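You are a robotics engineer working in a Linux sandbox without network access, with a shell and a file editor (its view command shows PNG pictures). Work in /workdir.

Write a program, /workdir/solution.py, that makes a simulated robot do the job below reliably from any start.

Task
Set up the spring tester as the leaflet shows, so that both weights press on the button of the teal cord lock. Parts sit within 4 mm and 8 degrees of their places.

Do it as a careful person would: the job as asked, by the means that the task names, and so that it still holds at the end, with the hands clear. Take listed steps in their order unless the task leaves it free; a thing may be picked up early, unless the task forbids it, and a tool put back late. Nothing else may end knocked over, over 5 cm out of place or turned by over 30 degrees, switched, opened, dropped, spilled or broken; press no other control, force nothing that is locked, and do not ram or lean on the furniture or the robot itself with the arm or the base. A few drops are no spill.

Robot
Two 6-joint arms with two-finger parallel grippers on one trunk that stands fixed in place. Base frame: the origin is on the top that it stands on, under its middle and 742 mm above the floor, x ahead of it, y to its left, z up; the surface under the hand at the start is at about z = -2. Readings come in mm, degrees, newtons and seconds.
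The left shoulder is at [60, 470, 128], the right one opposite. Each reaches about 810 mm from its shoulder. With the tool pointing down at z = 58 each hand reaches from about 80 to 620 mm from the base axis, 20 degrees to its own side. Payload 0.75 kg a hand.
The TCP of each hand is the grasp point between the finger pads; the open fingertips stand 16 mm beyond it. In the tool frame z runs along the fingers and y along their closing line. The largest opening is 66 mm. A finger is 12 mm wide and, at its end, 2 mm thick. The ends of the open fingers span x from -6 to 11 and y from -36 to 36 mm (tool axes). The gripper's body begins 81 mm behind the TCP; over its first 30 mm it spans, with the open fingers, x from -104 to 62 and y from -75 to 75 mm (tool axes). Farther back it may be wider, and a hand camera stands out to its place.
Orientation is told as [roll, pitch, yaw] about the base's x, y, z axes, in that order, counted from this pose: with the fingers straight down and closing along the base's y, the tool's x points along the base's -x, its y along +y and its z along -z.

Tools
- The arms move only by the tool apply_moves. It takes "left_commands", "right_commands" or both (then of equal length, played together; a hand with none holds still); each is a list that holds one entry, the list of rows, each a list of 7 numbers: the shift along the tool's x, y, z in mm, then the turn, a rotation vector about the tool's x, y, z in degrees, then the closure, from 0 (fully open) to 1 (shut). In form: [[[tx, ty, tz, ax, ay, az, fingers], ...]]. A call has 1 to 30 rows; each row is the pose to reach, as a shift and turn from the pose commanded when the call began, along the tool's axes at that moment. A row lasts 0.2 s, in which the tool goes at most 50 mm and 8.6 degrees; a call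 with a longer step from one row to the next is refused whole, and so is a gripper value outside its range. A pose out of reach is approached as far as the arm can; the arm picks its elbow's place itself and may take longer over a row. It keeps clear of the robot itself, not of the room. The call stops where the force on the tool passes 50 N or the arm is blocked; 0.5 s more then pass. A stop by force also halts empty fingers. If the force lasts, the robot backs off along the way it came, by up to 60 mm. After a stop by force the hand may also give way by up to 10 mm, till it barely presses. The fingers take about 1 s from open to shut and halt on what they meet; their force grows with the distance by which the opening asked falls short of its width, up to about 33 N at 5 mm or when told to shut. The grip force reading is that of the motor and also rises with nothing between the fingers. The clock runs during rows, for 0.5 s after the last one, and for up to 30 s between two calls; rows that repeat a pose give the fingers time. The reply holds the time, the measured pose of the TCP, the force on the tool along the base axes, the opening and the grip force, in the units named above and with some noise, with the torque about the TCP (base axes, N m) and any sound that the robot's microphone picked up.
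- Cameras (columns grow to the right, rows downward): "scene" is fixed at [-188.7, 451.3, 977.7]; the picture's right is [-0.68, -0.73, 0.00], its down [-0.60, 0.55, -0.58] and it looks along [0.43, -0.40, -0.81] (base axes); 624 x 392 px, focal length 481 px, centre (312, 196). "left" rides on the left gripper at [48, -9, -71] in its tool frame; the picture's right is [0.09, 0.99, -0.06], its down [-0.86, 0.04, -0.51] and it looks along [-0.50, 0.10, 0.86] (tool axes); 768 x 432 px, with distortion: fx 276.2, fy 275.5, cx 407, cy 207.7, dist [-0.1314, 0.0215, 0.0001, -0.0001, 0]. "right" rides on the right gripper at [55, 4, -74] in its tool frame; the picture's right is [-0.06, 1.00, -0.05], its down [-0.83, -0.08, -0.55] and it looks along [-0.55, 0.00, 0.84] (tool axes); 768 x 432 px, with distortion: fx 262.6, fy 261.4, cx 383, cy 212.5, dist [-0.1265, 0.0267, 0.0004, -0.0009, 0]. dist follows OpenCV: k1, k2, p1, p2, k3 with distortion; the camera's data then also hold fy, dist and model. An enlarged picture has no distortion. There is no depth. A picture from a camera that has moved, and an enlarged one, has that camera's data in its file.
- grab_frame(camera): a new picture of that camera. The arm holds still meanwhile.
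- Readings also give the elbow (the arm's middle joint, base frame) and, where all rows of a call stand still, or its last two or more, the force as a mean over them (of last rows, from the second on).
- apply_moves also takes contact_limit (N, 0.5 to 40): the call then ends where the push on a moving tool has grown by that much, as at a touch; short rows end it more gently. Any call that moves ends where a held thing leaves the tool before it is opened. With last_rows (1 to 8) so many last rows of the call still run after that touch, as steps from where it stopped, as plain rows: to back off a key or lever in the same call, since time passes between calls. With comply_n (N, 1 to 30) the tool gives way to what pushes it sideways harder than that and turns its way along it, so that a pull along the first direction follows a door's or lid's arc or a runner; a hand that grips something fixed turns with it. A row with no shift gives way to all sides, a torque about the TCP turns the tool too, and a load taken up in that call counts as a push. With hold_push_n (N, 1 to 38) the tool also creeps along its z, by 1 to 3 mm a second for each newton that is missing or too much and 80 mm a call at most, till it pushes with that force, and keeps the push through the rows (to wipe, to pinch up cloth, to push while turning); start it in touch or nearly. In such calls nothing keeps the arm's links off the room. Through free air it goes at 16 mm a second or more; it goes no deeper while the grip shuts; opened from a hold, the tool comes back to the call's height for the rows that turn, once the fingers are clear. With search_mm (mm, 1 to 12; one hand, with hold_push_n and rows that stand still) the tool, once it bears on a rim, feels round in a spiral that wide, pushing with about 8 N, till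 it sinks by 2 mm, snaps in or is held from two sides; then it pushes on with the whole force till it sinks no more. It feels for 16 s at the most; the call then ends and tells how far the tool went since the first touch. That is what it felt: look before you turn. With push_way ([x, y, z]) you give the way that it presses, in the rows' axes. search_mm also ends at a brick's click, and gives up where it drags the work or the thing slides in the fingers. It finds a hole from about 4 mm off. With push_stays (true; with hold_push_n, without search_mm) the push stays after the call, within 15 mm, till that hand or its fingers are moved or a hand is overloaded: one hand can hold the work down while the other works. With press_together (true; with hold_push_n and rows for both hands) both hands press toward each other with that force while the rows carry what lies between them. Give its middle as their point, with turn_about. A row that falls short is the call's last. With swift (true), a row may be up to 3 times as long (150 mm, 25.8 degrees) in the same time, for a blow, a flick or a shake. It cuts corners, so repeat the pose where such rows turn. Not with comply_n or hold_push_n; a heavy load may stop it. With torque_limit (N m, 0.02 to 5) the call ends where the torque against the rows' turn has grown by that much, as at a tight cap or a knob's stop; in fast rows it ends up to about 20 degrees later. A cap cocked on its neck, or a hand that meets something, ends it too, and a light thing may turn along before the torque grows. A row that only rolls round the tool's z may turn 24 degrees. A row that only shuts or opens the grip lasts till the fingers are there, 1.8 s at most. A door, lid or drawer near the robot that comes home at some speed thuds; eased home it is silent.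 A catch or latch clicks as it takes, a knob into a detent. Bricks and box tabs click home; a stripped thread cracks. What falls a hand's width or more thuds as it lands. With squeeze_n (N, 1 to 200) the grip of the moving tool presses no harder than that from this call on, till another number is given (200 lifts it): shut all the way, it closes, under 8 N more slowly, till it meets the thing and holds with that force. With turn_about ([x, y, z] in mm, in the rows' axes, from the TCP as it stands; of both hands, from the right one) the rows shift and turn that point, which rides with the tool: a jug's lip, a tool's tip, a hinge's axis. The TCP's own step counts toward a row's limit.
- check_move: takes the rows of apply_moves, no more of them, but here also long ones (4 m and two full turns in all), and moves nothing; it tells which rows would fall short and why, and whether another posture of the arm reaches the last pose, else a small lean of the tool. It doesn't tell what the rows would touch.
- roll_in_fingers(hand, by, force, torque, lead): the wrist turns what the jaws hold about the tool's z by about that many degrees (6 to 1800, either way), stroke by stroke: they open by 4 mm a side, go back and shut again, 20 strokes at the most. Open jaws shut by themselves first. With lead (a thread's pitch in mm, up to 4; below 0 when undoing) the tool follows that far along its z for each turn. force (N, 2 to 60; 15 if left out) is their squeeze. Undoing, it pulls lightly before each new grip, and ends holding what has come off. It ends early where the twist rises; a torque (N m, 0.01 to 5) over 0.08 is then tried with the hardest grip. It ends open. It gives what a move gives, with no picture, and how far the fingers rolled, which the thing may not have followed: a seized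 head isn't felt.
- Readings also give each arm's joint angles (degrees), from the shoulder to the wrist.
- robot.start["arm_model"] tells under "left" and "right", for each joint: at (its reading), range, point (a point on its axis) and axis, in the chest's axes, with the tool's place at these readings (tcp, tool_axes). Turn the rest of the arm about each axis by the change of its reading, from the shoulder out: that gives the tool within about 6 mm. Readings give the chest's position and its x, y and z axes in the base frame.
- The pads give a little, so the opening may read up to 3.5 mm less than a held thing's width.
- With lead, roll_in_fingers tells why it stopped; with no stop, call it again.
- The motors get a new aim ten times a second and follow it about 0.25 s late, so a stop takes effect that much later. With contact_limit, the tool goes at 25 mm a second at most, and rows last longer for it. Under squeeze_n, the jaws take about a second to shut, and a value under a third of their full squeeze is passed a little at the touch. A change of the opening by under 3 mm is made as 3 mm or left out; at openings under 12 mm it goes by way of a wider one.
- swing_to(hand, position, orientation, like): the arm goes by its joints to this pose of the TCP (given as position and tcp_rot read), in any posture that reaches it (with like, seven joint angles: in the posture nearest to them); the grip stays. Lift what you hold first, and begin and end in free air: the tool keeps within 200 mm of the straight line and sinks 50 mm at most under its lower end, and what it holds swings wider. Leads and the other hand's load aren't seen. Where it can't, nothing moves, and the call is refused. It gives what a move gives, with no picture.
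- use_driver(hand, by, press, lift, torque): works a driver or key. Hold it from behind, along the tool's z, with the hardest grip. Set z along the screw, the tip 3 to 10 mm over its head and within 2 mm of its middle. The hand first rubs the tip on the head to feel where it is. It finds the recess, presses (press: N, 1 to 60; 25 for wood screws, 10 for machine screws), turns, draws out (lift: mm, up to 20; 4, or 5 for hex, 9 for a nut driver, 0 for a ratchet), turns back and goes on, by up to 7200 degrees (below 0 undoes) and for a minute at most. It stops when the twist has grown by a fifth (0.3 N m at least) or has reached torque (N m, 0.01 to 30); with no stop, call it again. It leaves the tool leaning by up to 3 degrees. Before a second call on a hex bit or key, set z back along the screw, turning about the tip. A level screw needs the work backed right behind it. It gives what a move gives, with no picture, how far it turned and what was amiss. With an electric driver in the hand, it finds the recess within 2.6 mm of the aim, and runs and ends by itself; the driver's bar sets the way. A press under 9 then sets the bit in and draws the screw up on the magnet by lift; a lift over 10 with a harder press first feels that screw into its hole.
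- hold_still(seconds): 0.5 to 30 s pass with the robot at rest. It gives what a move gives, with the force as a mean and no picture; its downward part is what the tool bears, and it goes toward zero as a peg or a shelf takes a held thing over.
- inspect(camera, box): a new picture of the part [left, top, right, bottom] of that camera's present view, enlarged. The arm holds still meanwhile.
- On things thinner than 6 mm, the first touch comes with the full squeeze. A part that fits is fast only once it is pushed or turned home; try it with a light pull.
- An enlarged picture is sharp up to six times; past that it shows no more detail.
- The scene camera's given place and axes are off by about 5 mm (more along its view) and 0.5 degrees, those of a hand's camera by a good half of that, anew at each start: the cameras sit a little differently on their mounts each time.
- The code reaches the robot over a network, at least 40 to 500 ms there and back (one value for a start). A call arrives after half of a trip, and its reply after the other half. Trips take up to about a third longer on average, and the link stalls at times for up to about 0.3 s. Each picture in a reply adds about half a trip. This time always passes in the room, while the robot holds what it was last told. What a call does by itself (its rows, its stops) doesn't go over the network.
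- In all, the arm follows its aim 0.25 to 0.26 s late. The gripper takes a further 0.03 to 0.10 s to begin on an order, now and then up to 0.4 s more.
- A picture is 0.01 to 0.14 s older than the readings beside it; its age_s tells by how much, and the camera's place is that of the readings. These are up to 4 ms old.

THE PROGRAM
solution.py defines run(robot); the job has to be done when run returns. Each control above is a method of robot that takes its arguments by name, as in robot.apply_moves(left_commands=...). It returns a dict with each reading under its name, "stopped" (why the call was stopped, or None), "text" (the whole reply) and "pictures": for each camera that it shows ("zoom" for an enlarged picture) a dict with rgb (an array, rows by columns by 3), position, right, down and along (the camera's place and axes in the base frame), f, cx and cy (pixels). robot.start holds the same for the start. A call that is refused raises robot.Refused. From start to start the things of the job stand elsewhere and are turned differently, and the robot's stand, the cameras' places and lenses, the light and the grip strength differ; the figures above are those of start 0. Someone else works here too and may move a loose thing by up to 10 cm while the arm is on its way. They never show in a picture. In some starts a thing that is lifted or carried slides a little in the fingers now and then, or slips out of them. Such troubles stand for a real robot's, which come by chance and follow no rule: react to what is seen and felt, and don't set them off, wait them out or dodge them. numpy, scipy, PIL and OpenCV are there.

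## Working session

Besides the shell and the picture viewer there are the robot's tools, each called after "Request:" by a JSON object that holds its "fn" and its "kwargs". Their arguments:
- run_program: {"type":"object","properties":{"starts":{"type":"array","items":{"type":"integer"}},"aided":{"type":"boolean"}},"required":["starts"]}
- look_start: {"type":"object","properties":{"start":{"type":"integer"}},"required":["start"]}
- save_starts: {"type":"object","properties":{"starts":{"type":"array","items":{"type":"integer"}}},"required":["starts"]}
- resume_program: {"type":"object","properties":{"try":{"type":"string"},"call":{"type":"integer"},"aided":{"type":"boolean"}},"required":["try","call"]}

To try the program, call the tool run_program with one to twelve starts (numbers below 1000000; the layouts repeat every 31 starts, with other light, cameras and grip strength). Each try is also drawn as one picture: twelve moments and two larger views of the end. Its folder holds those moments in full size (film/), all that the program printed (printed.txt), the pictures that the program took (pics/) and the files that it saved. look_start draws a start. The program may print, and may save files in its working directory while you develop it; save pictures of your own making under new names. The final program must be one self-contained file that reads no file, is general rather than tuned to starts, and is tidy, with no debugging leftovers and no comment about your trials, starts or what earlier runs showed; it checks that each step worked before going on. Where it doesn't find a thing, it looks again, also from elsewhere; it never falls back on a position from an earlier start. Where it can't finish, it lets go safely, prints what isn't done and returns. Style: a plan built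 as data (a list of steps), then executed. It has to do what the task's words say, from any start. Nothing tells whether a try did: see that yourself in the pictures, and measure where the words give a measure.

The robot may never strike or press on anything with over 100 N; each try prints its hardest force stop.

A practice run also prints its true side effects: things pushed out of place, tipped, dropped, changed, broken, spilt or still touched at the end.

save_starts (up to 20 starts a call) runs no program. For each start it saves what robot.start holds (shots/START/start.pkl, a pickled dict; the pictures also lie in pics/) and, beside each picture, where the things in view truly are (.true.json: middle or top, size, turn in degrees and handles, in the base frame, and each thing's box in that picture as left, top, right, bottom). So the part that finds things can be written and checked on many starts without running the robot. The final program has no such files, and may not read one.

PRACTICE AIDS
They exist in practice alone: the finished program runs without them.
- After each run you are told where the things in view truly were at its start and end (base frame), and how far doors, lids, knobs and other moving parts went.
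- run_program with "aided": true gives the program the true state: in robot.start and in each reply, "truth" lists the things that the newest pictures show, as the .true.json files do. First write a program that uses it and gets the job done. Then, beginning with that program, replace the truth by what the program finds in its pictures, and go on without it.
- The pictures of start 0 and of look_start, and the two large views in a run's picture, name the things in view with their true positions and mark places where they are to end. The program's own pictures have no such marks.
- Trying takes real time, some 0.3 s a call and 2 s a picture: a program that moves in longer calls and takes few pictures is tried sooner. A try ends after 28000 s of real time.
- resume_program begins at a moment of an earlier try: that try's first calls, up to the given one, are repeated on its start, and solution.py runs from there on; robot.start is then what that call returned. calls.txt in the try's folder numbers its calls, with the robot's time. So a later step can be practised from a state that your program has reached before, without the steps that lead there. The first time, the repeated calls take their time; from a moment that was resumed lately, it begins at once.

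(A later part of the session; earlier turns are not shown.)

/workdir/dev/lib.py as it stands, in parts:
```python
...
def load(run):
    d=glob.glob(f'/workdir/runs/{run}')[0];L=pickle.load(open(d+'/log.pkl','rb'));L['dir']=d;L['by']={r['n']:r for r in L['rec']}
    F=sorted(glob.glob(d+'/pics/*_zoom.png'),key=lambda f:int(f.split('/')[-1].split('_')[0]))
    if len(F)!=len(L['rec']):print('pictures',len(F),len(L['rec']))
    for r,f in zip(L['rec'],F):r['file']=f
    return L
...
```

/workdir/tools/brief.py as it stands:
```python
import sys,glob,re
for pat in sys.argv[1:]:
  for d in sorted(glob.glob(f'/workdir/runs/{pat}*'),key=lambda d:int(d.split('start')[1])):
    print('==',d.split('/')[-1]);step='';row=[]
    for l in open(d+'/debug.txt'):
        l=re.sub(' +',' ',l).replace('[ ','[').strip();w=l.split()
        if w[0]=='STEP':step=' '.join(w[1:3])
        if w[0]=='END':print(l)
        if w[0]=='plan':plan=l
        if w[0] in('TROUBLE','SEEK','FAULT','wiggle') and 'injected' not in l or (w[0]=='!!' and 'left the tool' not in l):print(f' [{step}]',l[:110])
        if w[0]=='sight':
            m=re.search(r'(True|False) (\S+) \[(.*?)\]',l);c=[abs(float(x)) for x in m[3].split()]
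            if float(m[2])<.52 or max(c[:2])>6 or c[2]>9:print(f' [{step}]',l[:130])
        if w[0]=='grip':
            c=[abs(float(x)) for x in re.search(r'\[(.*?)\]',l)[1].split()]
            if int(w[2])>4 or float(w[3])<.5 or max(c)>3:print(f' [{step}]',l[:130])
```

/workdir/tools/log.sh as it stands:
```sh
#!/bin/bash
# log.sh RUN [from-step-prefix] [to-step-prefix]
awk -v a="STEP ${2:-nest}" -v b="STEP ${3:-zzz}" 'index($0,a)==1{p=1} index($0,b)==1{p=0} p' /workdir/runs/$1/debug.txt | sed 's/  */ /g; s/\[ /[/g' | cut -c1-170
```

Request:
{"fn": "run_program", "kwargs": {"starts": [4,8,9,10,12,13,14,15,16,17,18,19], "aided": true}}

```text
start 4: the program ran to its end; ended at 919 s after 503 calls; force stops 0; side effects: none; picture: runs/016_start4/film.png
truly, at the start (base frame, mm): tester base middle [157.0, -58.0, 0.0], turned -82.0 degrees; brass nest middle [171.0, -275.0, -1.0], turned 152.0 degrees; cord lock middle [251.0, 223.0, -3.0], turned -136.0 degrees; tester post middle [314.0, 191.0, 33.0], turned -18.0 degrees; tester post middle [360.0, 171.0, 33.0], turned 91.0 degrees; guide bridge middle [357.0, -231.0, -2.0], turned -113.0 degrees; push rod middle [394.0, 78.0, 37.0], turned -98.0 degrees; ring weight middle [289.0, -99.0, 0.0], turned -150.0 degrees; ring weight middle [363.0, -111.0, 0.0], turned 168.0 degrees; tester rack middle [320.0, 143.0, 2.0], turned -114.0 degrees; leaflet middle [587.0, -131.0, 124.0], turned -90.0 degrees; teal lock button middle [260.0, 231.0, -3.0], slid to -0.0 (shut 0.0, open 4.0); large lock barrel middle [249.0, -498.0, 17.0], turned -71.0 degrees
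truly, at the end (base frame, mm): tester base middle [157.0, -59.0, 0.0], turned -82.0 degrees; brass nest middle [157.0, -59.0, 11.0], turned 175.0 degrees; cord lock middle [157.0, -59.0, 19.0], turned -22.0 degrees; tester post middle [151.0, -17.0, 29.0], turned -47.0 degrees; tester post middle [163.0, -100.0, 29.0], turned 57.0 degrees; guide bridge middle [158.0, -58.0, 56.0], turned -82.0 degrees; push rod middle [158.0, -57.0, 78.0], turned -134.0 degrees; ring weight middle [158.0, -57.0, 100.0], turned -127.0 degrees; ring weight middle [158.0, -57.0, 82.0], turned -169.0 degrees; large lock barrel middle [249.0, -498.0, 17.0], turned -71.0 degrees; large lock barrel middle [246.0, -536.0, 17.0], turned -131.0 degrees; barrel rack middle [246.0, -536.0, 0.0], turned -96.0 degrees; large lock barrel middle [242.0, -574.0, 17.0], turned -86.0 degrees; leaflet middle [522.0, -634.0, 124.0], turned -70.0 degrees; tester rack middle [319.0, 143.0, 2.0], turned -113.0 degrees
truly, parts that move: teal lock button slides from 0 (shut) to 4 (open) mm: -0 at the start, -0 to 1.5 on the way, 1.3 at the end
The spring tester is set up.

start 8: the program ran to its end; ended at 1197 s after 573 calls; force stops 0; side effects: none; picture: runs/016_start8/film.png
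truly, at the start (base frame, mm): tester base middle [229.0, 55.0, 5.0], turned -141.0 degrees; brass nest middle [330.0, 150.0, 4.0], turned 39.0 degrees; cord lock middle [91.0, 258.0, 1.0], turned -89.0 degrees; tester post middle [153.0, 240.0, 38.0], turned 155.0 degrees; tester post middle [201.0, 254.0, 38.0], turned -140.0 degrees; guide bridge middle [321.0, -65.0, 3.0], turned 29.0 degrees; push rod middle [291.0, 257.0, 41.0], turned -158.0 degrees; ring weight middle [326.0, -165.0, 5.0], turned -127.0 degrees; large lock barrel middle [334.0, -328.0, 21.0], turned -18.0 degrees; leaflet middle [477.0, 259.0, 128.0], turned -71.0 degrees; leaflet middle [614.0, -492.0, 128.0], turned -98.0 degrees; barrel rack middle [300.0, -310.0, 5.0], turned -28.0 degrees; button rack middle [372.0, -708.0, 5.0], turned -79.0 degrees; tester rack middle [189.0, 207.0, 7.0], turned -73.0 degrees
truly, at the end (base frame, mm): tester base middle [229.0, 55.0, 5.0], turned -141.0 degrees; brass nest middle [229.0, 55.0, 16.0], turned 32.0 degrees; tester post middle [196.0, 29.0, 34.0], turned 147.0 degrees; tester post middle [261.0, 82.0, 34.0], turned -148.0 degrees; guide bridge middle [228.0, 55.0, 61.0], turned 39.0 degrees; push rod middle [228.0, 55.0, 82.0], turned 177.0 degrees; ring weight middle [228.0, 54.0, 87.0], turned -73.0 degrees; ring weight middle [227.0, 54.0, 105.0], turned -76.0 degrees; large lock barrel middle [334.0, -328.0, 21.0], turned -18.0 degrees; large lock barrel middle [300.0, -310.0, 21.0], turned -63.0 degrees; leaflet middle [477.0, 259.0, 128.0], turned -71.0 degrees; large lock barrel middle [267.0, -292.0, 21.0], turned -3.0 degrees; barrel rack middle [300.0, -310.0, 5.0], turned -28.0 degrees; leaflet middle [614.0, -492.0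, 128.0], turned -98.0 degrees; tester rack middle [189.0, 208.0, 7.0], turned -73.0 degrees; button rack middle [372.0, -708.0, 5.0], turned -79.0 degrees
truly, parts that move: teal lock button slides from 0 (shut) to 4 (open) mm: -0 at the start, -0 to -0 on the way, -0 at the end
first weight onto the rod: the weight caught on the rim
The spring tester is set up.

start 9: the program ran to its end; ended at 824 s after 513 calls; force stops 0; side effects: none; picture: runs/016_start9/film.png
truly, at the start (base frame, mm): tester base middle [254.0, -49.0, 6.0], turned -156.0 degrees; brass nest middle [125.0, -118.0, 5.0], turned 117.0 degrees; cord lock middle [375.0, -88.0, 2.0], turned 43.0 degrees; tester post middle [174.0, 247.0, 39.0], turned 41.0 degrees; tester post middle [224.0, 246.0, 39.0], turned 47.0 degrees; guide bridge middle [401.0, -150.0, 4.0], turned -7.0 degrees; push rod middle [412.0, 27.0, 42.0], turned 161.0 degrees; ring weight middle [316.0, -242.0, 6.0], turned 9.0 degrees; ring weight middle [378.0, -322.0, 6.0], turned 82.0 degrees; leaflet middle [568.0, 66.0, 129.0], turned -90.0 degrees; teal lock button middle [367.0, -96.0, 2.0], slid to -0.0 (shut 0.0, open 4.0); tester rack middle [198.0, 205.0, 8.0], turned -92.0 degrees; large lock barrel middle [283.0, -479.0, 22.0], turned -83.0 degrees; large lock barrel middle [272.0, -515.0, 22.0], turned -143.0 degrees; barrel rack middle [272.0, -515.0, 6.0], turned -108.0 degrees; large lock barrel middle [260.0, -551.0, 22.0], turned -98.0 degrees
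truly, at the end (base frame, mm): tester base middle [254.0, -49.0, 6.0], turned -156.0 degrees; brass nest middle [254.0, -49.0, 17.0], turned 112.0 degrees; cord lock middle [254.0, -49.0, 24.0], turned -5.0 degrees; tester post middle [216.0, -66.0, 35.0], turned -55.0 degrees; tester post middle [292.0, -31.0, 35.0], turned 42.0 degrees; guide bridge middle [254.0, -48.0, 62.0], turned 24.0 degrees; push rod middle [253.0, -48.0, 83.0], turned 144.0 degrees; ring weight middle [253.0, -48.0, 106.0], turned 32.0 degrees; ring weight middle [253.0, -48.0, 88.0], turned 124.0 degrees; large lock barrel middle [283.0, -479.0, 22.0], turned -83.0 degrees; large lock barrel middle [272.0, -515.0, 22.0], turned -143.0 degrees; large lock barrel middle [260.0, -551.0, 22.0], turned -98.0 degrees; barrel rack middle [272.0, -515.0, 6.0], turned -108.0 degrees; tester rack middle [198.0, 205.0, 8.0], turned -92.0 degrees
truly, parts that move: teal lock button slides from 0 (shut) to 4 (open) mm: -0 at the start, -0 to 1.3 on the way, 1.3 at the end
The spring tester is set up.

start 10: the program ran to its end; ended at 873 s after 533 calls; force stops 0; side effects: none; picture: runs/016_start10/film.png
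truly, at the start (base frame, mm): tester base middle [310.0, 131.0, 6.0], turned -113.0 degrees; brass nest middle [129.0, 80.0, 5.0], turned -144.0 degrees; cord lock middle [411.0, 33.0, 2.0], turned 45.0 degrees; tester post middle [175.0, 297.0, 39.0], turned 25.0 degrees; tester post middle [210.0, 334.0, 39.0], turned 78.0 degrees; guide bridge middle [309.0, -41.0, 4.0], turned 76.0 degrees; push rod middle [233.0, -72.0, 42.0], turned -47.0 degrees; ring weight middle [403.0, -110.0, 6.0], turned -79.0 degrees; ring weight middle [47.0, -108.0, 6.0], turned 32.0 degrees; teal lock button middle [403.0, 25.0, 2.0], slid to -0.0 (shut 0.0, open 4.0); tester rack middle [223.0, 287.0, 8.0], turned -43.0 degrees; leaflet middle [589.0, 133.0, 129.0], turned -93.0 degrees; large lock barrel middle [175.0, -377.0, 22.0], turned -9.0 degrees
truly, at the end (base frame, mm): tester base middle [310.0, 131.0, 6.0], turned -113.0 degrees; brass nest middle [309.0, 131.0, 17.0], turned -127.0 degrees; cord lock middle [309.0, 132.0, 24.0], turned 21.0 degrees; tester post middle [293.0, 93.0, 35.0], turned 134.0 degrees; tester post middle [326.0, 170.0, 35.0], turned 69.0 degrees; guide bridge middle [309.0, 132.0, 62.0], turned 68.0 degrees; push rod middle [309.0, 132.0, 84.0], turned -30.0 degrees; ring weight middle [146.0, 77.0, 6.0], turned -50.0 degrees; ring weight middle [309.0, 133.0, 89.0], turned 71.0 degrees; large lock barrel middle [238.0, -419.0, 22.0], turned -24.0 degrees; large lock barrel middle [206.0, -398.0, 22.0], turned -69.0 degrees; large lock barrel middle [175.0, -377.0, 22.0], turned -9.0 degrees; barrel rack middle [206.0, -398.0, 6.0], turned -34.0 degrees; leaflet middle [505.0, -569.0, 129.0], turned -45.0 degrees; tester rack middle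 [223.0, 287.0, 8.0], turned -44.0 degrees; teal lock button middle [309.0, 132.0, 36.0], slid to -0.0 (shut 0.0, open 4.0)
truly, parts that move: teal lock button slides from 0 (shut) to 4 (open) mm: -0 at the start, -0 to -0 on the way, -0 at the end
second weight onto the rod: the right arm fell short of its goal
second weight onto the rod: the right arm fell short of its goal
second weight onto the rod: the right arm fell short of its goal
second weight onto the rod: the right arm fell short of its goal
second weight onto the rod: the right arm fell short of its goal
second weight onto the rod: the right arm fell short of its goal
second weight onto the rod: the right arm fell short of its goal
Not done: second weight onto the rod; take both hands away

start 12: the program ran to its end; ended at 964 s after 539 calls; force stops 0; side effects: none; picture: runs/016_start12/film.png
truly, at the start (base frame, mm): tester base middle [258.0, 35.0, 1.0], turned 80.0 degrees; brass nest middle [66.0, -221.0, 0.0], turned 26.0 degrees; cord lock middle [262.0, -120.0, -3.0], turned 176.0 degrees; tester post middle [290.0, 274.0, 34.0], turned 64.0 degrees; tester post middle [338.0, 259.0, 34.0], turned 105.0 degrees; guide bridge middle [299.0, -133.0, -1.0], turned 55.0 degrees; push rod middle [61.0, 207.0, 37.0], turned 70.0 degrees; ring weight middle [81.0, 130.0, 1.0], turned -50.0 degrees; ring weight middle [358.0, 35.0, 1.0], turned -14.0 degrees; teal lock button middle [273.0, -121.0, -3.0], slid to -0.0 (shut 0.0, open 4.0); tester rack middle [302.0, 227.0, 3.0], turned -107.0 degrees; leaflet middle [539.0, 19.0, 124.0], turned -83.0 degrees; large lock barrel middle [297.0, -348.0, 17.0], turned -49.0 degrees; large lock barrel middle [307.0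, -385.0, 17.0], turned -109.0 degrees; barrel rack middle [307.0, -385.0, 1.0], turned -74.0 degrees; large lock barrel middle [317.0, -421.0, 17.0], turned -64.0 degrees
truly, at the end (base frame, mm): tester base middle [258.0, 35.0, 1.0], turned 80.0 degrees; brass nest middle [258.0, 35.0, 12.0], turned -36.0 degrees; cord lock middle [258.0, 35.0, 19.0], turned 6.0 degrees; tester post middle [265.0, 77.0, 30.0], turned 38.0 degrees; tester post middle [250.0, -6.0, 30.0], turned 73.0 degrees; guide bridge middle [258.0, 36.0, 57.0], turned 80.0 degrees; push rod middle [258.0, 36.0, 78.0], turned 91.0 degrees; ring weight middle [258.0, 37.0, 101.0], turned -31.0 degrees; ring weight middle [257.0, 36.0, 83.0], turned -25.0 degrees; large lock barrel middle [317.0, -421.0, 17.0], turned -64.0 degrees; large lock barrel middle [307.0, -385.0, 17.0], turned -109.0 degrees; large lock barrel middle [297.0, -348.0, 17.0], turned -49.0 degrees; barrel rack middle [307.0, -385.0, 1.0], turned -74.0 degrees; leaflet middle [563.0, -546.0, 124.0], turned -122.0 degrees; tester rack middle [302.0, 227.0, 3.0], turned -107.0 degrees
truly, parts that move: teal lock button slides from 0 (shut) to 4 (open) mm: -0 at the start, -0 to 1.3 on the way, 1.3 at the end
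nest into the base's pocket: the right arm stopped: stopped in row 15 (right hand): the held thing left the tool; the commanded pose is now the measured one
The spring tester is set up.

start 13: the program ran to its end; ended at 1351 s after 901 calls; force stops 0; side effects: none; picture: runs/016_start13/film.png
truly, at the start (base frame, mm): tester base middle [288.0, 24.0, 5.0], turned -160.0 degrees; brass nest middle [99.0, -74.0, 4.0], turned -86.0 degrees; cord lock middle [114.0, 66.0, 1.0], turned 24.0 degrees; tester post middle [234.0, 191.0, 38.0], turned 89.0 degrees; tester post middle [280.0, 208.0, 38.0], turned 178.0 degrees; guide bridge middle [233.0, -125.0, 3.0], turned -162.0 degrees; push rod middle [221.0, 296.0, 41.0], turned -148.0 degrees; ring weight middle [77.0, -259.0, 5.0], turned 179.0 degrees; ring weight middle [335.0, -215.0, 5.0], turned 92.0 degrees; tester rack middle [272.0, 160.0, 7.0], turned -70.0 degrees; leaflet middle [502.0, 91.0, 128.0], turned -78.0 degrees; large lock barrel middle [246.0, -404.0, 21.0], turned -20.0 degrees; large lock barrel middle [272.0, -431.0, 21.0], turned -80.0 degrees; barrel rack middle [272.0, -431.0, 5.0], turned -45.0 degrees
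truly, at the end (base frame, mm): tester base middle [288.0, 24.0, 5.0], turned -160.0 degrees; brass nest middle [288.0, 24.0, 16.0], turned -110.0 degrees; cord lock middle [288.0, 24.0, 23.0], turned 66.0 degrees; tester post middle [327.0, 38.0, 34.0], turned 59.0 degrees; tester post middle [248.0, 9.0, 34.0], turned 163.0 degrees; guide bridge middle [287.0, 23.0, 61.0], turned -160.0 degrees; push rod middle [287.0, 23.0, 82.0], turned -127.0 degrees; ring weight middle [286.0, 23.0, 105.0], turned 155.0 degrees; ring weight middle [286.0, 23.0, 87.0], turned 112.0 degrees; large lock barrel middle [299.0, -457.0, 21.0], turned -35.0 degrees; large lock barrel middle [272.0, -431.0, 21.0], turned -80.0 degrees; large lock barrel middle [246.0, -404.0, 21.0], turned -20.0 degrees; barrel rack middle [272.0, -431.0, 5.0], turned -45.0 degrees; leaflet middle [531.0, -606.0, 128.0], turned -109.0 degrees; tester rack middle [271.0, 161.0, 7.0], turned -69.0 degrees
truly, parts that move: teal lock button slides from 0 (shut) to 4 (open) mm: -0 at the start, -0 to -0 on the way, -0 at the end
first post into the base: the left arm has no clear way
The spring tester is set up.

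start 14: the program ran to its end; ended at 908 s after 463 calls; force stops 0; side effects: none; picture: runs/016_start14/film.png
truly, at the start (base frame, mm): tester base middle [142.0, 212.0, -1.0], turned 163.0 degrees; brass nest middle [58.0, 273.0, -2.0], turned 68.0 degrees; tester post middle [288.0, 412.0, 32.0], turned 129.0 degrees; tester post middle [338.0, 408.0, 32.0], turned 7.0 degrees; guide bridge middle [223.0, -118.0, -3.0], turned 154.0 degrees; push rod middle [281.0, 131.0, 36.0], turned 142.0 degrees; ring weight middle [312.0, 258.0, -1.0], turned 161.0 degrees; ring weight middle [281.0, 4.0, -1.0], turned 163.0 degrees; leaflet middle [538.0, 110.0, 123.0], turned -95.0 degrees; tester rack middle [309.0, 368.0, 1.0], turned -94.0 degrees; large lock barrel middle [136.0, -278.0, 16.0], turned -92.0 degrees; large lock barrel middle [119.0, -312.0, 16.0], turned -152.0 degrees; barrel rack middle [119.0, -312.0, -1.0], turned -117.0 degrees; large lock barrel middle [102.0, -346.0, 16.0], turned -107.0 degrees
truly, at the end (base frame, mm): tester base middle [142.0, 212.0, -1.0], turned 163.0 degrees; brass nest middle [142.0, 212.0, 10.0], turned 84.0 degrees; tester post middle [102.0, 224.0, 28.0], turned -33.0 degrees; tester post middle [183.0, 200.0, 28.0], turned -36.0 degrees; guide bridge middle [143.0, 211.0, 55.0], turned -17.0 degrees; push rod middle [142.0, 211.0, 76.0], turned 156.0 degrees; ring weight middle [142.0, 212.0, 81.0], turned 145.0 degrees; ring weight middle [142.0, 211.0, 99.0], turned -56.0 degrees; leaflet middle [375.0, -516.0, 123.0], turned -73.0 degrees; tester rack middle [309.0, 368.0, 1.0], turned -94.0 degrees; large lock barrel middle [119.0, -312.0, 16.0], turned -152.0 degrees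; large lock barrel middle [102.0, -346.0, 16.0], turned -107.0 degrees; large lock barrel middle [136.0, -278.0, 16.0], turned -92.0 degrees; barrel rack middle [119.0, -312.0, -1.0], turned -117.0 degrees
truly, parts that move: teal lock button slides from 0 (shut) to 4 (open) mm: -0 at the start, -0 to -0 on the way, -0 at the end
The spring tester is set up.

start 15: the program ran to its end; ended at 956 s after 532 calls; force stops 0; side effects: none; picture: runs/016_start15/film.png
truly, at the start (base frame, mm): tester base middle [248.0, -41.0, 4.0], turned -13.0 degrees; brass nest middle [404.0, -42.0, 3.0], turned -7.0 degrees; cord lock middle [195.0, 252.0, 0.0], turned -51.0 degrees; tester post middle [301.0, 150.0, 37.0], turned -56.0 degrees; tester post middle [350.0, 138.0, 37.0], turned 105.0 degrees; guide bridge middle [191.0, -181.0, 2.0], turned -20.0 degrees; push rod middle [406.0, 66.0, 40.0], turned -11.0 degrees; ring weight middle [319.0, -227.0, 4.0], turned -95.0 degrees; ring weight middle [360.0, -154.0, 4.0], turned -53.0 degrees; tester rack middle [315.0, 103.0, 6.0], turned -104.0 degrees; teal lock button middle [188.0, 261.0, 0.0], slid to -0.0 (shut 0.0, open 4.0); leaflet middle [609.0, 54.0, 127.0], turned -91.0 degrees; large lock barrel middle [243.0, -395.0, 20.0], turned -94.0 degrees; large lock barrel middle [224.0, -428.0, 20.0], turned -154.0 degrees; barrel rack middle [224.0, -428.0, 4.0], turned -119.0 degrees
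truly, at the end (base frame, mm): tester base middle [248.0, -41.0, 4.0], turned -13.0 degrees; brass nest middle [248.0, -40.0, 15.0], turned 11.0 degrees; cord lock middle [248.0, -40.0, 22.0], turned -10.0 degrees; tester post middle [289.0, -50.0, 33.0], turned -67.0 degrees; tester post middle [207.0, -31.0, 33.0], turned 73.0 degrees; guide bridge middle [249.0, -40.0, 60.0], turned -13.0 degrees; push rod middle [249.0, -40.0, 81.0], turned -38.0 degrees; ring weight middle [249.0, -39.0, 104.0], turned -76.0 degrees; ring weight middle [249.0, -40.0, 86.0], turned -35.0 degrees; large lock barrel middle [243.0, -395.0, 20.0], turned -94.0 degrees; large lock barrel middle [224.0, -428.0, 20.0], turned -154.0 degrees; large lock barrel middle [206.0, -461.0, 20.0], turned -109.0 degrees; barrel rack middle [224.0, -428.0, 4.0], turned -119.0 degrees; leaflet middle [525.0, -680.0, 127.0], turned -93.0 degrees
truly, parts that move: teal lock button slides from 0 (shut) to 4 (open) mm: -0 at the start, -0 to 1.3 on the way, 1.3 at the end
The spring tester is set up.

start 16: the program ran to its end; ended at 1200 s after 645 calls; force stops 0; side effects: none; picture: runs/016_start16/film.png
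truly, at the start (base frame, mm): tester base middle [183.0, 64.0, 2.0], turned -108.0 degrees; brass nest middle [288.0, 95.0, 1.0], turned 124.0 degrees; cord lock middle [215.0, -42.0, -1.0], turned -118.0 degrees; tester post middle [45.0, 274.0, 35.0], turned 90.0 degrees; tester post middle [91.0, 295.0, 35.0], turned -20.0 degrees; guide bridge middle [288.0, -121.0, 0.0], turned -66.0 degrees; push rod middle [297.0, 331.0, 39.0], turned 161.0 degrees; ring weight middle [320.0, 59.0, 2.0], turned -152.0 degrees; ring weight middle [174.0, -286.0, 2.0], turned -59.0 degrees; leaflet middle [496.0, 13.0, 126.0], turned -83.0 degrees; teal lock button middle [220.0, -32.0, -1.0], slid to -0.0 (shut 0.0, open 4.0); tester rack middle [86.0, 246.0, 4.0], turned -65.0 degrees; large lock barrel middle [286.0, -406.0, 19.0], turned -35.0 degrees; large lock barrel middle [305.0, -439.0, 19.0], turned -95.0 degrees; barrel rack middle [305.0, -439.0, 2.0], turned -60.0 degrees
truly, at the end (base frame, mm): tester base middle [183.0, 64.0, 2.0], turned -108.0 degrees; brass nest middle [183.0, 65.0, 13.0], turned 118.0 degrees; cord lock middle [184.0, 65.0, 21.0], turned 41.0 degrees; tester post middle [170.0, 25.0, 31.0], turned 91.0 degrees; tester post middle [197.0, 105.0, 31.0], turned 116.0 degrees; guide bridge middle [184.0, 65.0, 58.0], turned -108.0 degrees; push rod middle [184.0, 65.0, 80.0], turned 114.0 degrees; ring weight middle [183.0, 66.0, 84.0], turned -161.0 degrees; ring weight middle [184.0, 66.0, 102.0], turned -40.0 degrees; large lock barrel middle [305.0, -439.0, 19.0], turned -95.0 degrees; large lock barrel middle [286.0, -406.0, 19.0], turned -35.0 degrees; large lock barrel middle [325.0, -472.0, 19.0], turned -50.0 degrees; barrel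 rack middle [305.0, -439.0, 2.0], turned -60.0 degrees; leaflet middle [552.0, -504.0, 126.0], turned -88.0 degrees; tester rack middle [85.0, 247.0, 4.0], turned -66.0 degrees
truly, parts that move: teal lock button slides from 0 (shut) to 4 (open) mm: -0 at the start, -0 to 3.3 on the way, 1.2 at the end
first post into the base: the left arm stopped: stopped in row 16 (left hand): the held thing left the tool; the commanded pose is now the measured one
The spring tester is set up.

start 17: the program ran to its end; ended at 894 s after 493 calls; force stops 0; side effects: none; picture: runs/016_start17/film.png
truly, at the start (base frame, mm): tester base middle [198.0, -39.0, 3.0], turned 130.0 degrees; brass nest middle [303.0, 31.0, 2.0], turned -12.0 degrees; cord lock middle [415.0, 22.0, -1.0], turned -109.0 degrees; tester post middle [251.0, 181.0, 36.0], turned -6.0 degrees; tester post middle [300.0, 170.0, 36.0], turned -61.0 degrees; guide bridge middle [236.0, -430.0, 1.0], turned 10.0 degrees; push rod middle [229.0, 251.0, 40.0], turned -96.0 degrees; ring weight middle [298.0, -265.0, 3.0], turned -107.0 degrees; ring weight middle [251.0, -196.0, 3.0], turned 63.0 degrees; tester rack middle [267.0, 134.0, 5.0], turned -102.0 degrees; teal lock button middle [419.0, 32.0, -1.0], slid to -0.0 (shut 0.0, open 4.0); leaflet middle [558.0, -166.0, 127.0], turned -97.0 degrees
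truly, at the end (base frame, mm): tester base middle [198.0, -39.0, 3.0], turned 130.0 degrees; brass nest middle [198.0, -38.0, 14.0], turned -31.0 degrees; cord lock middle [198.0, -39.0, 22.0], turned 86.0 degrees; tester post middle [171.0, -7.0, 32.0], turned -30.0 degrees; tester post middle [225.0, -71.0, 32.0], turned -82.0 degrees; guide bridge middle [198.0, -39.0, 59.0], turned 130.0 degrees; push rod middle [198.0, -40.0, 80.0], turned -117.0 degrees; ring weight middle [198.0, -40.0, 85.0], turned -67.0 degrees; ring weight middle [198.0, -40.0, 103.0], turned 78.0 degrees; large lock barrel middle [191.0, -520.0, 20.0], turned -108.0 degrees; large lock barrel middle [165.0, -548.0, 20.0], turned -168.0 degrees; barrel rack middle [165.0, -548.0, 3.0], turned -133.0 degrees; leaflet middle [394.0, -727.0, 127.0], turned -79.0 degrees; leaflet middle [558.0, -166.0, 127.0], turned -97.0 degrees; tester rack middle [267.0, 133.0, 5.0], turned -102.0 degrees
truly, parts that move: teal lock button slides from 0 (shut) to 4 (open) mm: -0 at the start, -0 to 1.4 on the way, 1.4 at the end
The spring tester is set up.

start 18: the program ran to its end; ended at 1095 s after 666 calls; force stops 0; side effects: none; picture: runs/016_start18/film.png
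truly, at the start (base frame, mm): tester base middle [293.0, 40.0, 8.0], turned 49.0 degrees; brass nest middle [166.0, 59.0, 7.0], turned -74.0 degrees; cord lock middle [250.0, 188.0, 4.0], turned 30.0 degrees; tester post middle [331.0, 298.0, 41.0], turned -170.0 degrees; tester post middle [380.0, 307.0, 41.0], turned 126.0 degrees; guide bridge middle [378.0, -165.0, 6.0], turned 42.0 degrees; push rod middle [346.0, 402.0, 44.0], turned -46.0 degrees; ring weight middle [238.0, -151.0, 8.0], turned -28.0 degrees; ring weight middle [173.0, -226.0, 8.0], turned 101.0 degrees; teal lock button middle [240.0, 183.0, 4.0], slid to -0.0 (shut 0.0, open 4.0); tester rack middle [363.0, 261.0, 10.0], turned -80.0 degrees; leaflet middle [579.0, 119.0, 131.0], turned -102.0 degrees; large lock barrel middle [232.0, -301.0, 24.0], turned -95.0 degrees; large lock barrel middle [214.0, -334.0, 24.0], turned -155.0 degrees; barrel rack middle [214.0, -334.0, 8.0], turned -120.0 degrees; large lock barrel middle [195.0, -367.0, 24.0], turned -110.0 degrees
truly, at the end (base frame, mm): tester base middle [293.0, 40.0, 8.0], turned 49.0 degrees; brass nest middle [293.0, 40.0, 19.0], turned -86.0 degrees; cord lock middle [293.0, 39.0, 26.0], turned -161.0 degrees; tester post middle [320.0, 72.0, 37.0], turned 156.0 degrees; tester post middle [266.0, 8.0, 37.0], turned 90.0 degrees; guide bridge middle [293.0, 40.0, 64.0], turned 50.0 degrees; push rod middle [294.0, 41.0, 85.0], turned -100.0 degrees; ring weight middle [294.0, 40.0, 90.0], turned -24.0 degrees; ring weight middle [294.0, 42.0, 108.0], turned 106.0 degrees; large lock barrel middle [195.0, -367.0, 24.0], turned -110.0 degrees; large lock barrel middle [214.0, -334.0, 24.0], turned -155.0 degrees;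 leaflet middle [478.0, -592.0, 131.0], turned -81.0 degrees; large lock barrel middle [232.0, -301.0, 24.0], turned -95.0 degrees; barrel rack middle [214.0, -334.0, 8.0], turned -120.0 degrees; tester rack middle [362.0, 262.0, 10.0], turned -79.0 degrees
truly, parts that move: teal lock button slides from 0 (shut) to 4 (open) mm: -0 at the start, -0 to 1.2 on the way, 1.2 at the end
measure the arms against the base: the right hand's views of the base disagree
The spring tester is set up.

start 19: the program ran to its end; ended at 888 s after 537 calls; force stops 0; side effects: none; picture: runs/016_start19/film.png
truly, at the start (base frame, mm): tester base middle [281.0, -10.0, 0.0], turned -117.0 degrees; brass nest middle [263.0, -108.0, -1.0], turned 171.0 degrees; cord lock middle [377.0, 76.0, -3.0], turned 130.0 degrees; tester post middle [245.0, 252.0, 33.0], turned 78.0 degrees; tester post middle [284.0, 283.0, 33.0], turned 103.0 degrees; guide bridge middle [388.0, -147.0, -2.0], turned 159.0 degrees; push rod middle [165.0, -16.0, 37.0], turned -37.0 degrees; ring weight middle [310.0, -263.0, 0.0], turned 17.0 degrees; ring weight middle [401.0, -35.0, 0.0], turned -98.0 degrees; tester rack middle [291.0, 235.0, 2.0], turned -51.0 degrees; teal lock button middle [385.0, 67.0, -3.0], slid to -0.0 (shut 0.0, open 4.0); leaflet middle [586.0, -62.0, 124.0], turned -82.0 degrees; large lock barrel middle [335.0, -444.0, 17.0], turned -90.0 degrees
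truly, at the end (base frame, mm): tester base middle [281.0, -10.0, 0.0], turned -117.0 degrees; brass nest middle [281.0, -10.0, 11.0], turned 173.0 degrees; cord lock middle [281.0, -9.0, 19.0], turned 137.0 degrees; tester post middle [262.0, -47.0, 29.0], turned 56.0 degrees; tester post middle [300.0, 28.0, 29.0], turned 82.0 degrees; guide bridge middle [281.0, -10.0, 56.0], turned -117.0 degrees; push rod middle [282.0, -10.0, 78.0], turned -51.0 degrees; ring weight middle [282.0, -11.0, 101.0], turned 38.0 degrees; ring weight middle [282.0, -10.0, 82.0], turned -84.0 degrees; large lock barrel middle [335.0, -444.0, 17.0], turned -90.0 degrees; large lock barrel middle [319.0, -478.0, 17.0], turned -150.0 degrees; large lock barrel middle [303.0, -513.0, 17.0], turned -105.0 degrees; barrel rack middle [319.0, -478.0, 0.0], turned -115.0 degrees; tester rack middle [290.0, 236.0, 2.0], turned -51.0 degrees; leaflet middle [585.0, -589.0, 124.0], turned -65.0 degrees
truly, parts that move: teal lock button slides from 0 (shut) to 4 (open) mm: -0 at the start, -0 to 1.3 on the way, 1.3 at the end
The spring tester is set up.
```

```bash
cd /workdir && cat > /tmp/a.py <<'EOF'
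exec(open('/workdir/dev/lib.py').read())
for s in (8,13,14,9):
    L=pickle.load(open(f'runs/016_start{s}/log.pkl','rb'))
    print('==',s);last=None
    for r in L['rec']:
        t=[(x['name'],x['centre'],{k:v for k,v in x.items() if k in('at','slid','value','position','joint')}) for x in r['truth'] or () if x['name'] in('teal lock button','cord lock')]
        if t and t!=last: last=t;out=(r['n'],t)
    print(out)
    print([ (r['n'],x) for r in L['rec'] for x in r['truth'] or () if x['name']=='teal lock button'][-1])
EOF
python3 /tmp/a.py; python3 tools/brief.py 016 | uniq | cut -c1-150 | head -90
```

```text
== 8
(530, [('cord lock', [229.0, 55.0, 23.0], {})])
(377, {'name': 'teal lock button', 'centre': [229.0, 55.0, 35.0], 'moves': 'slides', 'axis': [0.0, 0.0, -1.0], 'now': -0.0, 'shut_open': [0.0, 4.0]})
== 13
(859, [('cord lock', [288.0, 24.0, 23.0], {})])
(719, {'name': 'teal lock button', 'centre': [288.0, 24.0, 35.0], 'moves': 'slides', 'axis': [0.0, 0.0, -1.0], 'now': -0.0, 'shut_open': [0.0, 4.0]})
== 14
(254, [('cord lock', [142.0, 212.0, 18.0], {}), ('teal lock button', [142.0, 212.0, 30.0], {})])
(300, {'name': 'teal lock button', 'centre': [142.0, 212.0, 30.0], 'moves': 'slides', 'axis': [0.0, 0.0, -1.0], 'now': -0.0, 'shut_open': [0.0, 4.0]})
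== 9
(510, [('cord lock', [254.0, -49.0, 24.0], {}), ('teal lock button', [254.0, -49.0, 35.0], {})])
(511, {'name': 'teal lock button', 'centre': [254.0, -49.0, 35.0], 'moves': 'slides', 'axis': [0.01, -0.01, -1.0], 'now': 1.3, 'shut_open': [0.0, 4.0]})
== 016_start4
 [cord lock] grip 200 4 0.49 [0.3 -0.11 -0.67 0.01 -1.73 -0.01] 9.8 at [250.3 224.2 21.5] z[0.72 0.69 0.03] err [-0.7 0.2 -0.5]
END call 503 t 918.7 cpu 91
== 016_start8
 [nest into] sight 161 nest False 0.07 [-4.73 -1.1 -0.47 -0. -0.02 -0. ] at [323.4 157.1 4.8] z[0.02 -0. 1. ] err [-29.6 100.1 0.8]
 [nest into] SEEK nest
 [cord lock] grip 253 67 0.41 [0.46 -0.22 -0.73 -0.14 -4.43 0.21] 10.1 at [150.3 -88.4 29. ] z[0.69 0.72 0.08] err [1.3 6.6 1. ]
 [first weight] wiggle 490 [-0.2 -1.7 4.19] [-5.1, -14.8, -6.2]
 [first weight] wiggle 492 [0.34 0.06 -0.69] [2.0, 8.0, -0.1]
 [first weight] TROUBLE 496 the weight caught on the rim
 [second weight] sight 534 weight True 0.48 [1.66 3.2 0.55 -0.7 0.16 -0.14] at [208.1 -205.3 4.9] z[-0. 0.02 1. ] err [2.1 7.7 -0.1]
END call 573 t 1197.2 cpu 132
== 016_start9
END call 513 t 823.6 cpu 102
== 016_start10
 [nest into] sight 161 nest True 0.7 [6.57 -0.3 1.11 0.17 0.09 -0.01] at [135.3 80. 5.2] z[0. 0. 1.] err [6.3 -0. 0.2]
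 [cord lock] grip 216 4 0.6 [2.88 0.83 -5.19 0.06 -0.23 -0.6 ] 9.6 at [418.5 43.8 27.7] z[-0.68 -0.74 -0.01] err [7.5 9.8 -0.3]
 [first weight] sight 440 weight True 0.5 [4.33 -0.13 0.5 0.46 0.45 0.31] at [60.1 -112. 5.2] z[-0.01 -0.02 1. ] err [13.1 -4. -0.8]
 [first weight] grip 454 67 0.46 [1.29 -0.03 -0.82 0.01 0.26 -0. ] 43.4 at [59.3 -112.1 41.9] z[-0. -0.02 1. ] err [12.3 -4.1 -0.1]
 [second weight] TROUBLE 505 the right arm fell short of its goal
 [second weight] TROUBLE 507 the right arm fell short of its goal
 [second weight] TROUBLE 509 the right arm fell short of its goal
 [second weight] TROUBLE 511 the right arm fell short of its goal
 [second weight] TROUBLE 513 the right arm fell short of its goal
 [second weight] TROUBLE 515 the right arm fell short of its goal
 [second weight] TROUBLE 517 the right arm fell short of its goal
END call 533 t 872.6 cpu 101
== 016_start12
 [nest into] TROUBLE 165 the right arm stopped: stopped in row 15 (right hand): the held thing left the tool; the commanded
 [nest into] SEEK nest
 [push rod] grip 423 4 0.67 [-0.3 -0. 4.64 0.21 -0.65 0.03] 9.9 at [257.5 33. 125.5] z[0. 0.02 1. ] err [-2.5 -3. 3.5]
 [second weight] sight 498 weight True 0.51 [0.46 -2.46 2.54 0.69 0.71 0.27] at [78.7 125.6 1.8] z[-0.02 0. 1. ] err [-2.3 -4.4 0.8]
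END call 539 t 964.4 cpu 119
== 016_start13
 [first post] SEEK post
 [first post] TROUBLE 631 the left arm has no clear way
 [first post] SEEK post
 [bridge onto] sight 724 bridge False 0.1 [1.17 -3.98 -7.46 -0. -0.07 2.49] at [232.7 -132.2 -4.3] z[0.03 -0.05 1. ] err [68.7 -2.2 -7.3]
 [bridge onto] SEEK bridge
 [second weight] grip 878 4 0.63 [0.54 -0.07 4.89 0.22 1.84 -0.01] 42.1 at [305.7 35.3 143.4] z[0.01 0.03 1. ] err [2.7 -3.7 0.4]
END call 901 t 1351.2 cpu 231
== 016_start14
 [cord lock] grip 189 4 0.53 [0.2 -0.06 0.02 -0.01 3.29 0.02] 10.1 at [131.3 -29.7 26.4] z[-0.05 -0.02 1. ] err [4.3 -1.7 0.4]
 [second weight] sight 426 weight True 0.35 [-0.74 2.07 3.41 -0.57 -0.25 -0.28] at [284.6 3.6 -4.8] z[-0.01 -0.02 1. ] err [3.6 -0.4 -3.8]
 [second weight] grip 433 4 0.59 [0.35 -0.63 -4.34 0.99 -1.44 -0.13] 42.8 at [283.9 3.4 31.2] z[-0. 0.01 1. ] err [2.9 0.4 0.2]
END call 463 t 907.4 cpu 88
== 016_start15
 [cord lock] grip 208 4 0.73 [0.33 -0.01 0.72 -0.01 7.67 -0.07] 9.6 at [113.5 -31.9 31.1] z[0.7 0.7 0.13] err [1.5 0.1 2.1]
 [second post] wiggle 361 [-0.19 -0.52 -0.87] [-4.0, 8.4, -2.0]
END call 532 t 956.3 cpu 111
== 016_start16
 [cord lock] sight 187 base False 0.0 [0. -0. 0. 0. 0. -0.] at [193.1 61.8 3.8] z[0.01 -0.01 1. ] err [10.1 -2.2 1.8]
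 [cord lock] grip 194 67 0.44 [0.01 0.28 -0.33 -0.08 0.18 0.14] 9.7 at [220.9 -44.9 28. ] z[0.48 0.88 0.01] err [6.9 -2.9 2. ]
 [first post] TROUBLE 264 the left arm stopped: stopped in row 16 (left hand): the held thing left the tool; the commanded p
 [first post] SEEK post
 [second post] sight 401 post True 0.38 [-2.03 -0.55 -1.79 -0.25 0.56 -0.1 ] at [76. 160.2 -0.3] z[-0.92 -0.4 0.01] err [11. -0.8 -0.3]
 [push rod] wiggle 544 [-0.36 -0.67 0.34] [0.1, -2.1, 1.5]
 [second weight] wiggle 635 [0.61 -0.57 -2.68] [-0.3, 0.1, -2.1]
END call 645 t 1199.7 cpu 195
== 016_start17
 [nest into] sight 146 rack True 0.5 [0.69 0.61 0.22 0.23 0. -0.11] at [278.5 131.2 3.2] z[-0. 0. 1.] err [11.5 -2.8 -1.8]
 [nest into] wiggle 168 [-0.34 -0.29 -3.12] [1.9, -7.9, -2.2]
END call 493 t 893.5 cpu 89
== 016_start18
 [measure the] TROUBLE 113 the right hand's views of the base disagree
 [nest into] wiggle 337 [-0.44 -0.11 -3.14] [0.4, -1.5, -3.3]
 [cord lock] grip 364 67 0.48 [0.05 -0.08 0. -0.01 0.3 0.02] 9.9 at [365.4 -66.5 35.1] z[0.01 -0. 1. ] err [-1.6 -2.5 -0.9]
 [bridge onto] sight 495 bridge False -0.0 [-4.72 5.66 2.29 0.1 -0.14 3.73] at [374. -161.5 6.2] z[0.04 -0.06 1. ] err [-19. 68.5 0.2]
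 [bridge onto] SEEK bridge
 [first weight] wiggle 616 [-0.42 -0.34 -3.11] [-0.7, -0.2, -3.3]
 [first weight] sight 622 push rod True 0.49 [-0.34 -2.13 1.42 0.63 -0.02 0. ] at [292.5 37.7 90.2] z[-0.01 0.01 1. ] err [-0.5 -2.3 3.2]
 [second weight] sight 626 weight True 0.51 [1.91 1.58 4.04 -0.74 0.47 -0.14] at [173.1 -228. 7.9] z[0. 0.01 1. ] err [0.1 -2. -0.1]
END call 666 t 1095.3 cpu 133
== 016_start19
 [cord lock] wiggle 278 [0.16 -0.39 -6.2 ] [1.3, 2.9, -3.8]
END call 537 t 888.1 cpu 107
```

View /workdir/runs/016_start14/film.png

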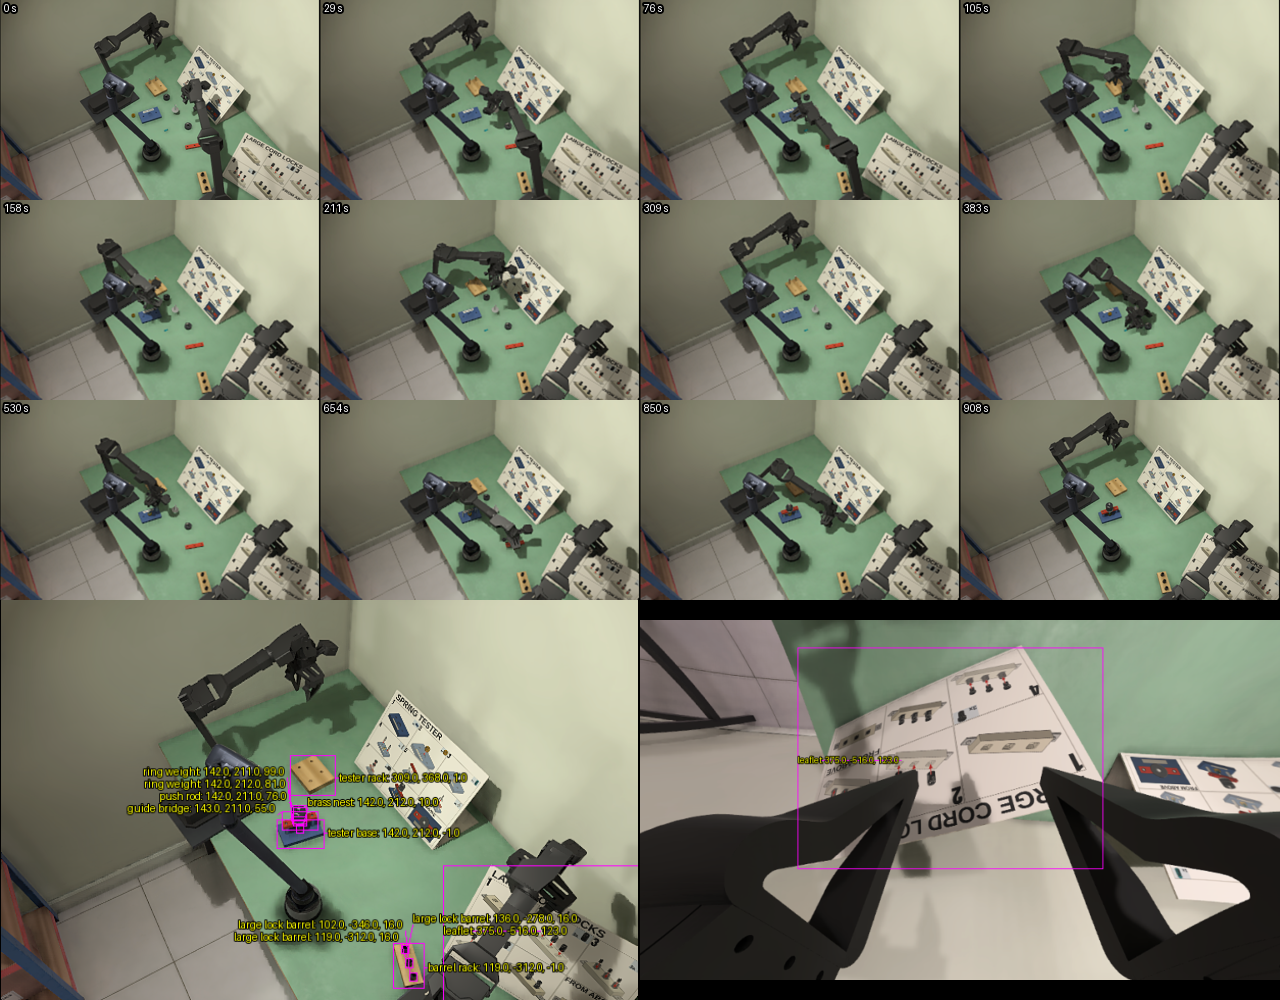

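```bash
cd /workdir && tools/log.sh 016_start10 "second weight" | head -50; tools/log.sh 016_start8 "first weight" "second weight" | tail -42
```

```text
STEP second weight onto the rod call 484 t 772.5 cpu 99
 plan weight right 5.1 lean 29.0 [46. -56. 94. -2. 26. 1.] None 0.3 s
 go 485 left [320. 423. 330.] [-13. -94. 75. 3. 106. -10.] off [-1.2 1.1 -0.4]
 go 487 right [411. -106. 51.] [46. -59. 93. -2. 31. 0.] off [0.8 -1.2 -1.1]
 sight 489 weight True 0.68 [-2.73 -0.52 -0.42 -0.77 -0.04 0.39] at [410.8 -103.3 5. ] z[0.02 0.01 1. ] err [7.8 6.7 -1. ]
 plan weight right 4.7 lean 29.0 [47. -56. 94. -4. 26. 2.] None 0.3 s
 settle 4 [0.28 -0.93 -0.95] [0.02 0.09 -0.12]
 line 494 [-0.55 -1.69 -1.27] [0.4, -0.2, -2.2]
 settle 5 [0.56 -0.14 0.31] [-0.06 -0.14 0.05]
 grip 504 4 0.68 [-0.15 -0.82 -0.36 0.41 -0.11 -0.26] 43.4 at [411.1 -102.9 39.2] z[0.01 0.01 1. ] err [7.1 7.1 0.2]
 TROUBLE 505 the right arm fell short of its goal
 TROUBLE 507 the right arm fell short of its goal
 TROUBLE 509 the right arm fell short of its goal
 TROUBLE 511 the right arm fell short of its goal
 TROUBLE 513 the right arm fell short of its goal
 TROUBLE 515 the right arm fell short of its goal
 TROUBLE 517 the right arm fell short of its goal
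STEP lay the part down call 517 t 842.8 cpu 100
 go 518 right [149. 74. 50.] [82. -51. 80. -9. 35. 11.] off [0.1 1.7 -2.5]
 grip 520 4 0.65 [0.03 -0.04 0.03 0.1 0.1 -0.06] 43.4 at [150. 79.6 32.9] z[-0. 0.01 1. ] err [5. 3.6 0.9]
 line 521 [-0.31 -0.18 -1.64] [0.5, -2.4, -4.2]
 line 522 [-0.81 0.06 -0.05] [-0.4, -2.5, -3.5]
 line 523 [1.84 -0.62 -2.52] [0.8, 2.6, -2.2]
 line 524 [2.04 -0.1 -0.57] [2.0, 3.0, -1.7]
 line 525 [1.18 0.58 -0.49] [1.0, 3.6, -1.4]
 line 526 [0.47 0.57 1.86] [1.0, -0.8, -0.5]
 line 527 [0.8 1.34 4.19] [0.4, -1.6, -0.4]
 line 528 [1.01 2.57 6.55] [-0.2, -4.2, 1.9]
STEP take both hands away call 530 t 863.5 cpu 101
 go 531 left [320. 423. 330.] [-13. -93. 75. 3. 106. -10.] off [0. 0.8 0.1]
 go 533 right [320. -423. 330.] [10. -94. 74. -3. 112. 10.] off [0.2 0.4 3.8]
END call 533 t 872.6 cpu 101
 settle 2 [0.25 0.09 -0.02] [0.1 -0.21 0. ]
 grip 468 4 0.52 [-0.17 -0.09 0.04 0.1 0. -0.02] 43.2 at [327.9 -158.3 36.6] z[-0. -0. 1.] err [1.9 8.7 0.6]
 go 469 right [239. 88. 171.] [73. -25. 3. -3. 107. 1.] off [-4.9 -7.2 4.7]
 sight 471 push rod True 0.72 [-1.38 -4.25 -1.71 0.08 -0.37 0. ] at [227. 59.3 84.5] z[0.02 0.01 1. ] err [-2. 3.3 0.5]
 grip 472 4 0.52 [-0.02 -0.01 0.08 -0.05 -0.03 0.01] 43.2 at [232.7 79.8 160.6] z[0.02 0.01 1. ] err [-2.3 3.8 -0.4]
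 line 473 [0.72 0.35 -1.17] [4.2, 12.6, 1.4]
 line 474 [-0.31 0.89 2.77] [2.6, 10.4, 1.2]
 grip 476 4 0.52 [-0.07 -0.01 0.06 -0.03 -0.12 0. ] 43.2 at [228.1 61.1 146.7] z[0.02 0. 1. ] err [-0.9 7.1 1.7]
 settle 8 [0.69 0.31 -2.74] [0.16 -0.14 0.06]
 line 485 [0.33 0.15 -0.24] [0.8, 2.7, -1.8]
 line 486 [0.68 0.67 1.51] [4.1, 15.2, 3.5]
 line 487 [0.31 0.3 1.48] [1.2, 4.3, 0.6]
 line 488 [0.05 0.33 2.87] [-1.1, -2.0, -1.1]
 line 489 [0.46 0.68 8.27] [1.4, 5.8, 3.4]
 wiggle 490 [-0.2 -1.7 4.19] [-5.1, -14.8, -6.2]
 line 491 [-0.47 -0.5 6.33] [-1.8, -7.0, -2.4]
 wiggle 492 [0.34 0.06 -0.69] [2.0, 8.0, -0.1]
 line 493 [-0.03 -0.42 0.64] [-1.0, -4.4, -3.1]
 line 494 [-0.59 0.09 3.65] [1.6, 6.2, 1.8]
 line 495 [-0.25 0.51 5.55] [1.4, 7.1, 1.9]
 line 496 [-0.6 -1.37 1.01] [-1.9, -3.5, -3.6]
 TROUBLE 496 the weight caught on the rim
 go 498 right [224. 86. 170.] [72. -25. 4. 1. 107. -28.] off [-0.8 -2.6 -0.7]
 sight 501 push rod True 0.73 [0.69 0.9 1.91 -1.41 -0.22 0.01] at [227.7 60.2 86.4] z[0.02 0.04 1. ] err [-1.3 4.2 2.4]
 grip 502 4 0.51 [-0.01 0.02 -0.43 0.24 1.78 -0.03] 43.2 at [222.4 81.2 152.9] z[0.01 0.04 1. ] err [-1.6 4.2 1.9]
 line 503 [-0.43 -0.78 -4.37] [-2.0, -1.9, -5.1]
 line 504 [0.74 0.2 -5.79] [7.9, 19.3, 2.0]
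 grip 506 4 0.57 [0.06 -0.05 -0.09 0.07 0.18 -0.01] 43.2 at [229.5 62.6 140.1] z[0.01 0.05 1. ] err [-1.5 6.6 1.1]
 settle 8 [0.31 -0.35 1.28] [0.11 -0.07 -0.06]
 line 515 [0.26 -1.49 -3.1 ] [-3.6, -5.8, -5.7]
 line 516 [0.1 0.17 -1.2 ] [5.1, 14.1, 2.3]
 line 517 [-0.07 -1.61 -3.73] [-2.4, -6.7, -7.3]
 line 518 [0.17 0.05 -0.13] [2.4, 6.0, -2.7]
 line 519 [-0.43 -0.92 -0.2 ] [3.7, 9.2, 0.7]
 line 520 [-0.29 -1.11 0.25] [0.7, -0.2, -2.5]
 line 521 [-0.63 -1.97 -3.59] [-0.7, -3.6, -4.9]
 line 522 [-0.26 -0.88 -2.87] [0.6, 2.9, -2.2]
 line 523 [0.19 -1.28 -1.61] [0.2, 0.8, -1.9]
 line 524 [-0.14 -0.1 -0.36] [1.4, 4.7, -1.6]
 line 525 [-0.24 -1.19 -0.71] [-2.7, -5.3, -4.2]
 sight 530 push rod True 0.71 [-0.57 0.35 0.12 0.5 -1.4 0.01] at [227.1 60.5 86.5] z[-0.01 0.03 1. ] err [-0.9 5.5 3.5]
 sight 531 weight True 0.67 [-0.27 0.41 -1.56 0.14 -0.16 0.01] at [226.8 61.1 89.5] z[-0.01 0.03 1. ] err [-1.2 6.1 1.5]
```

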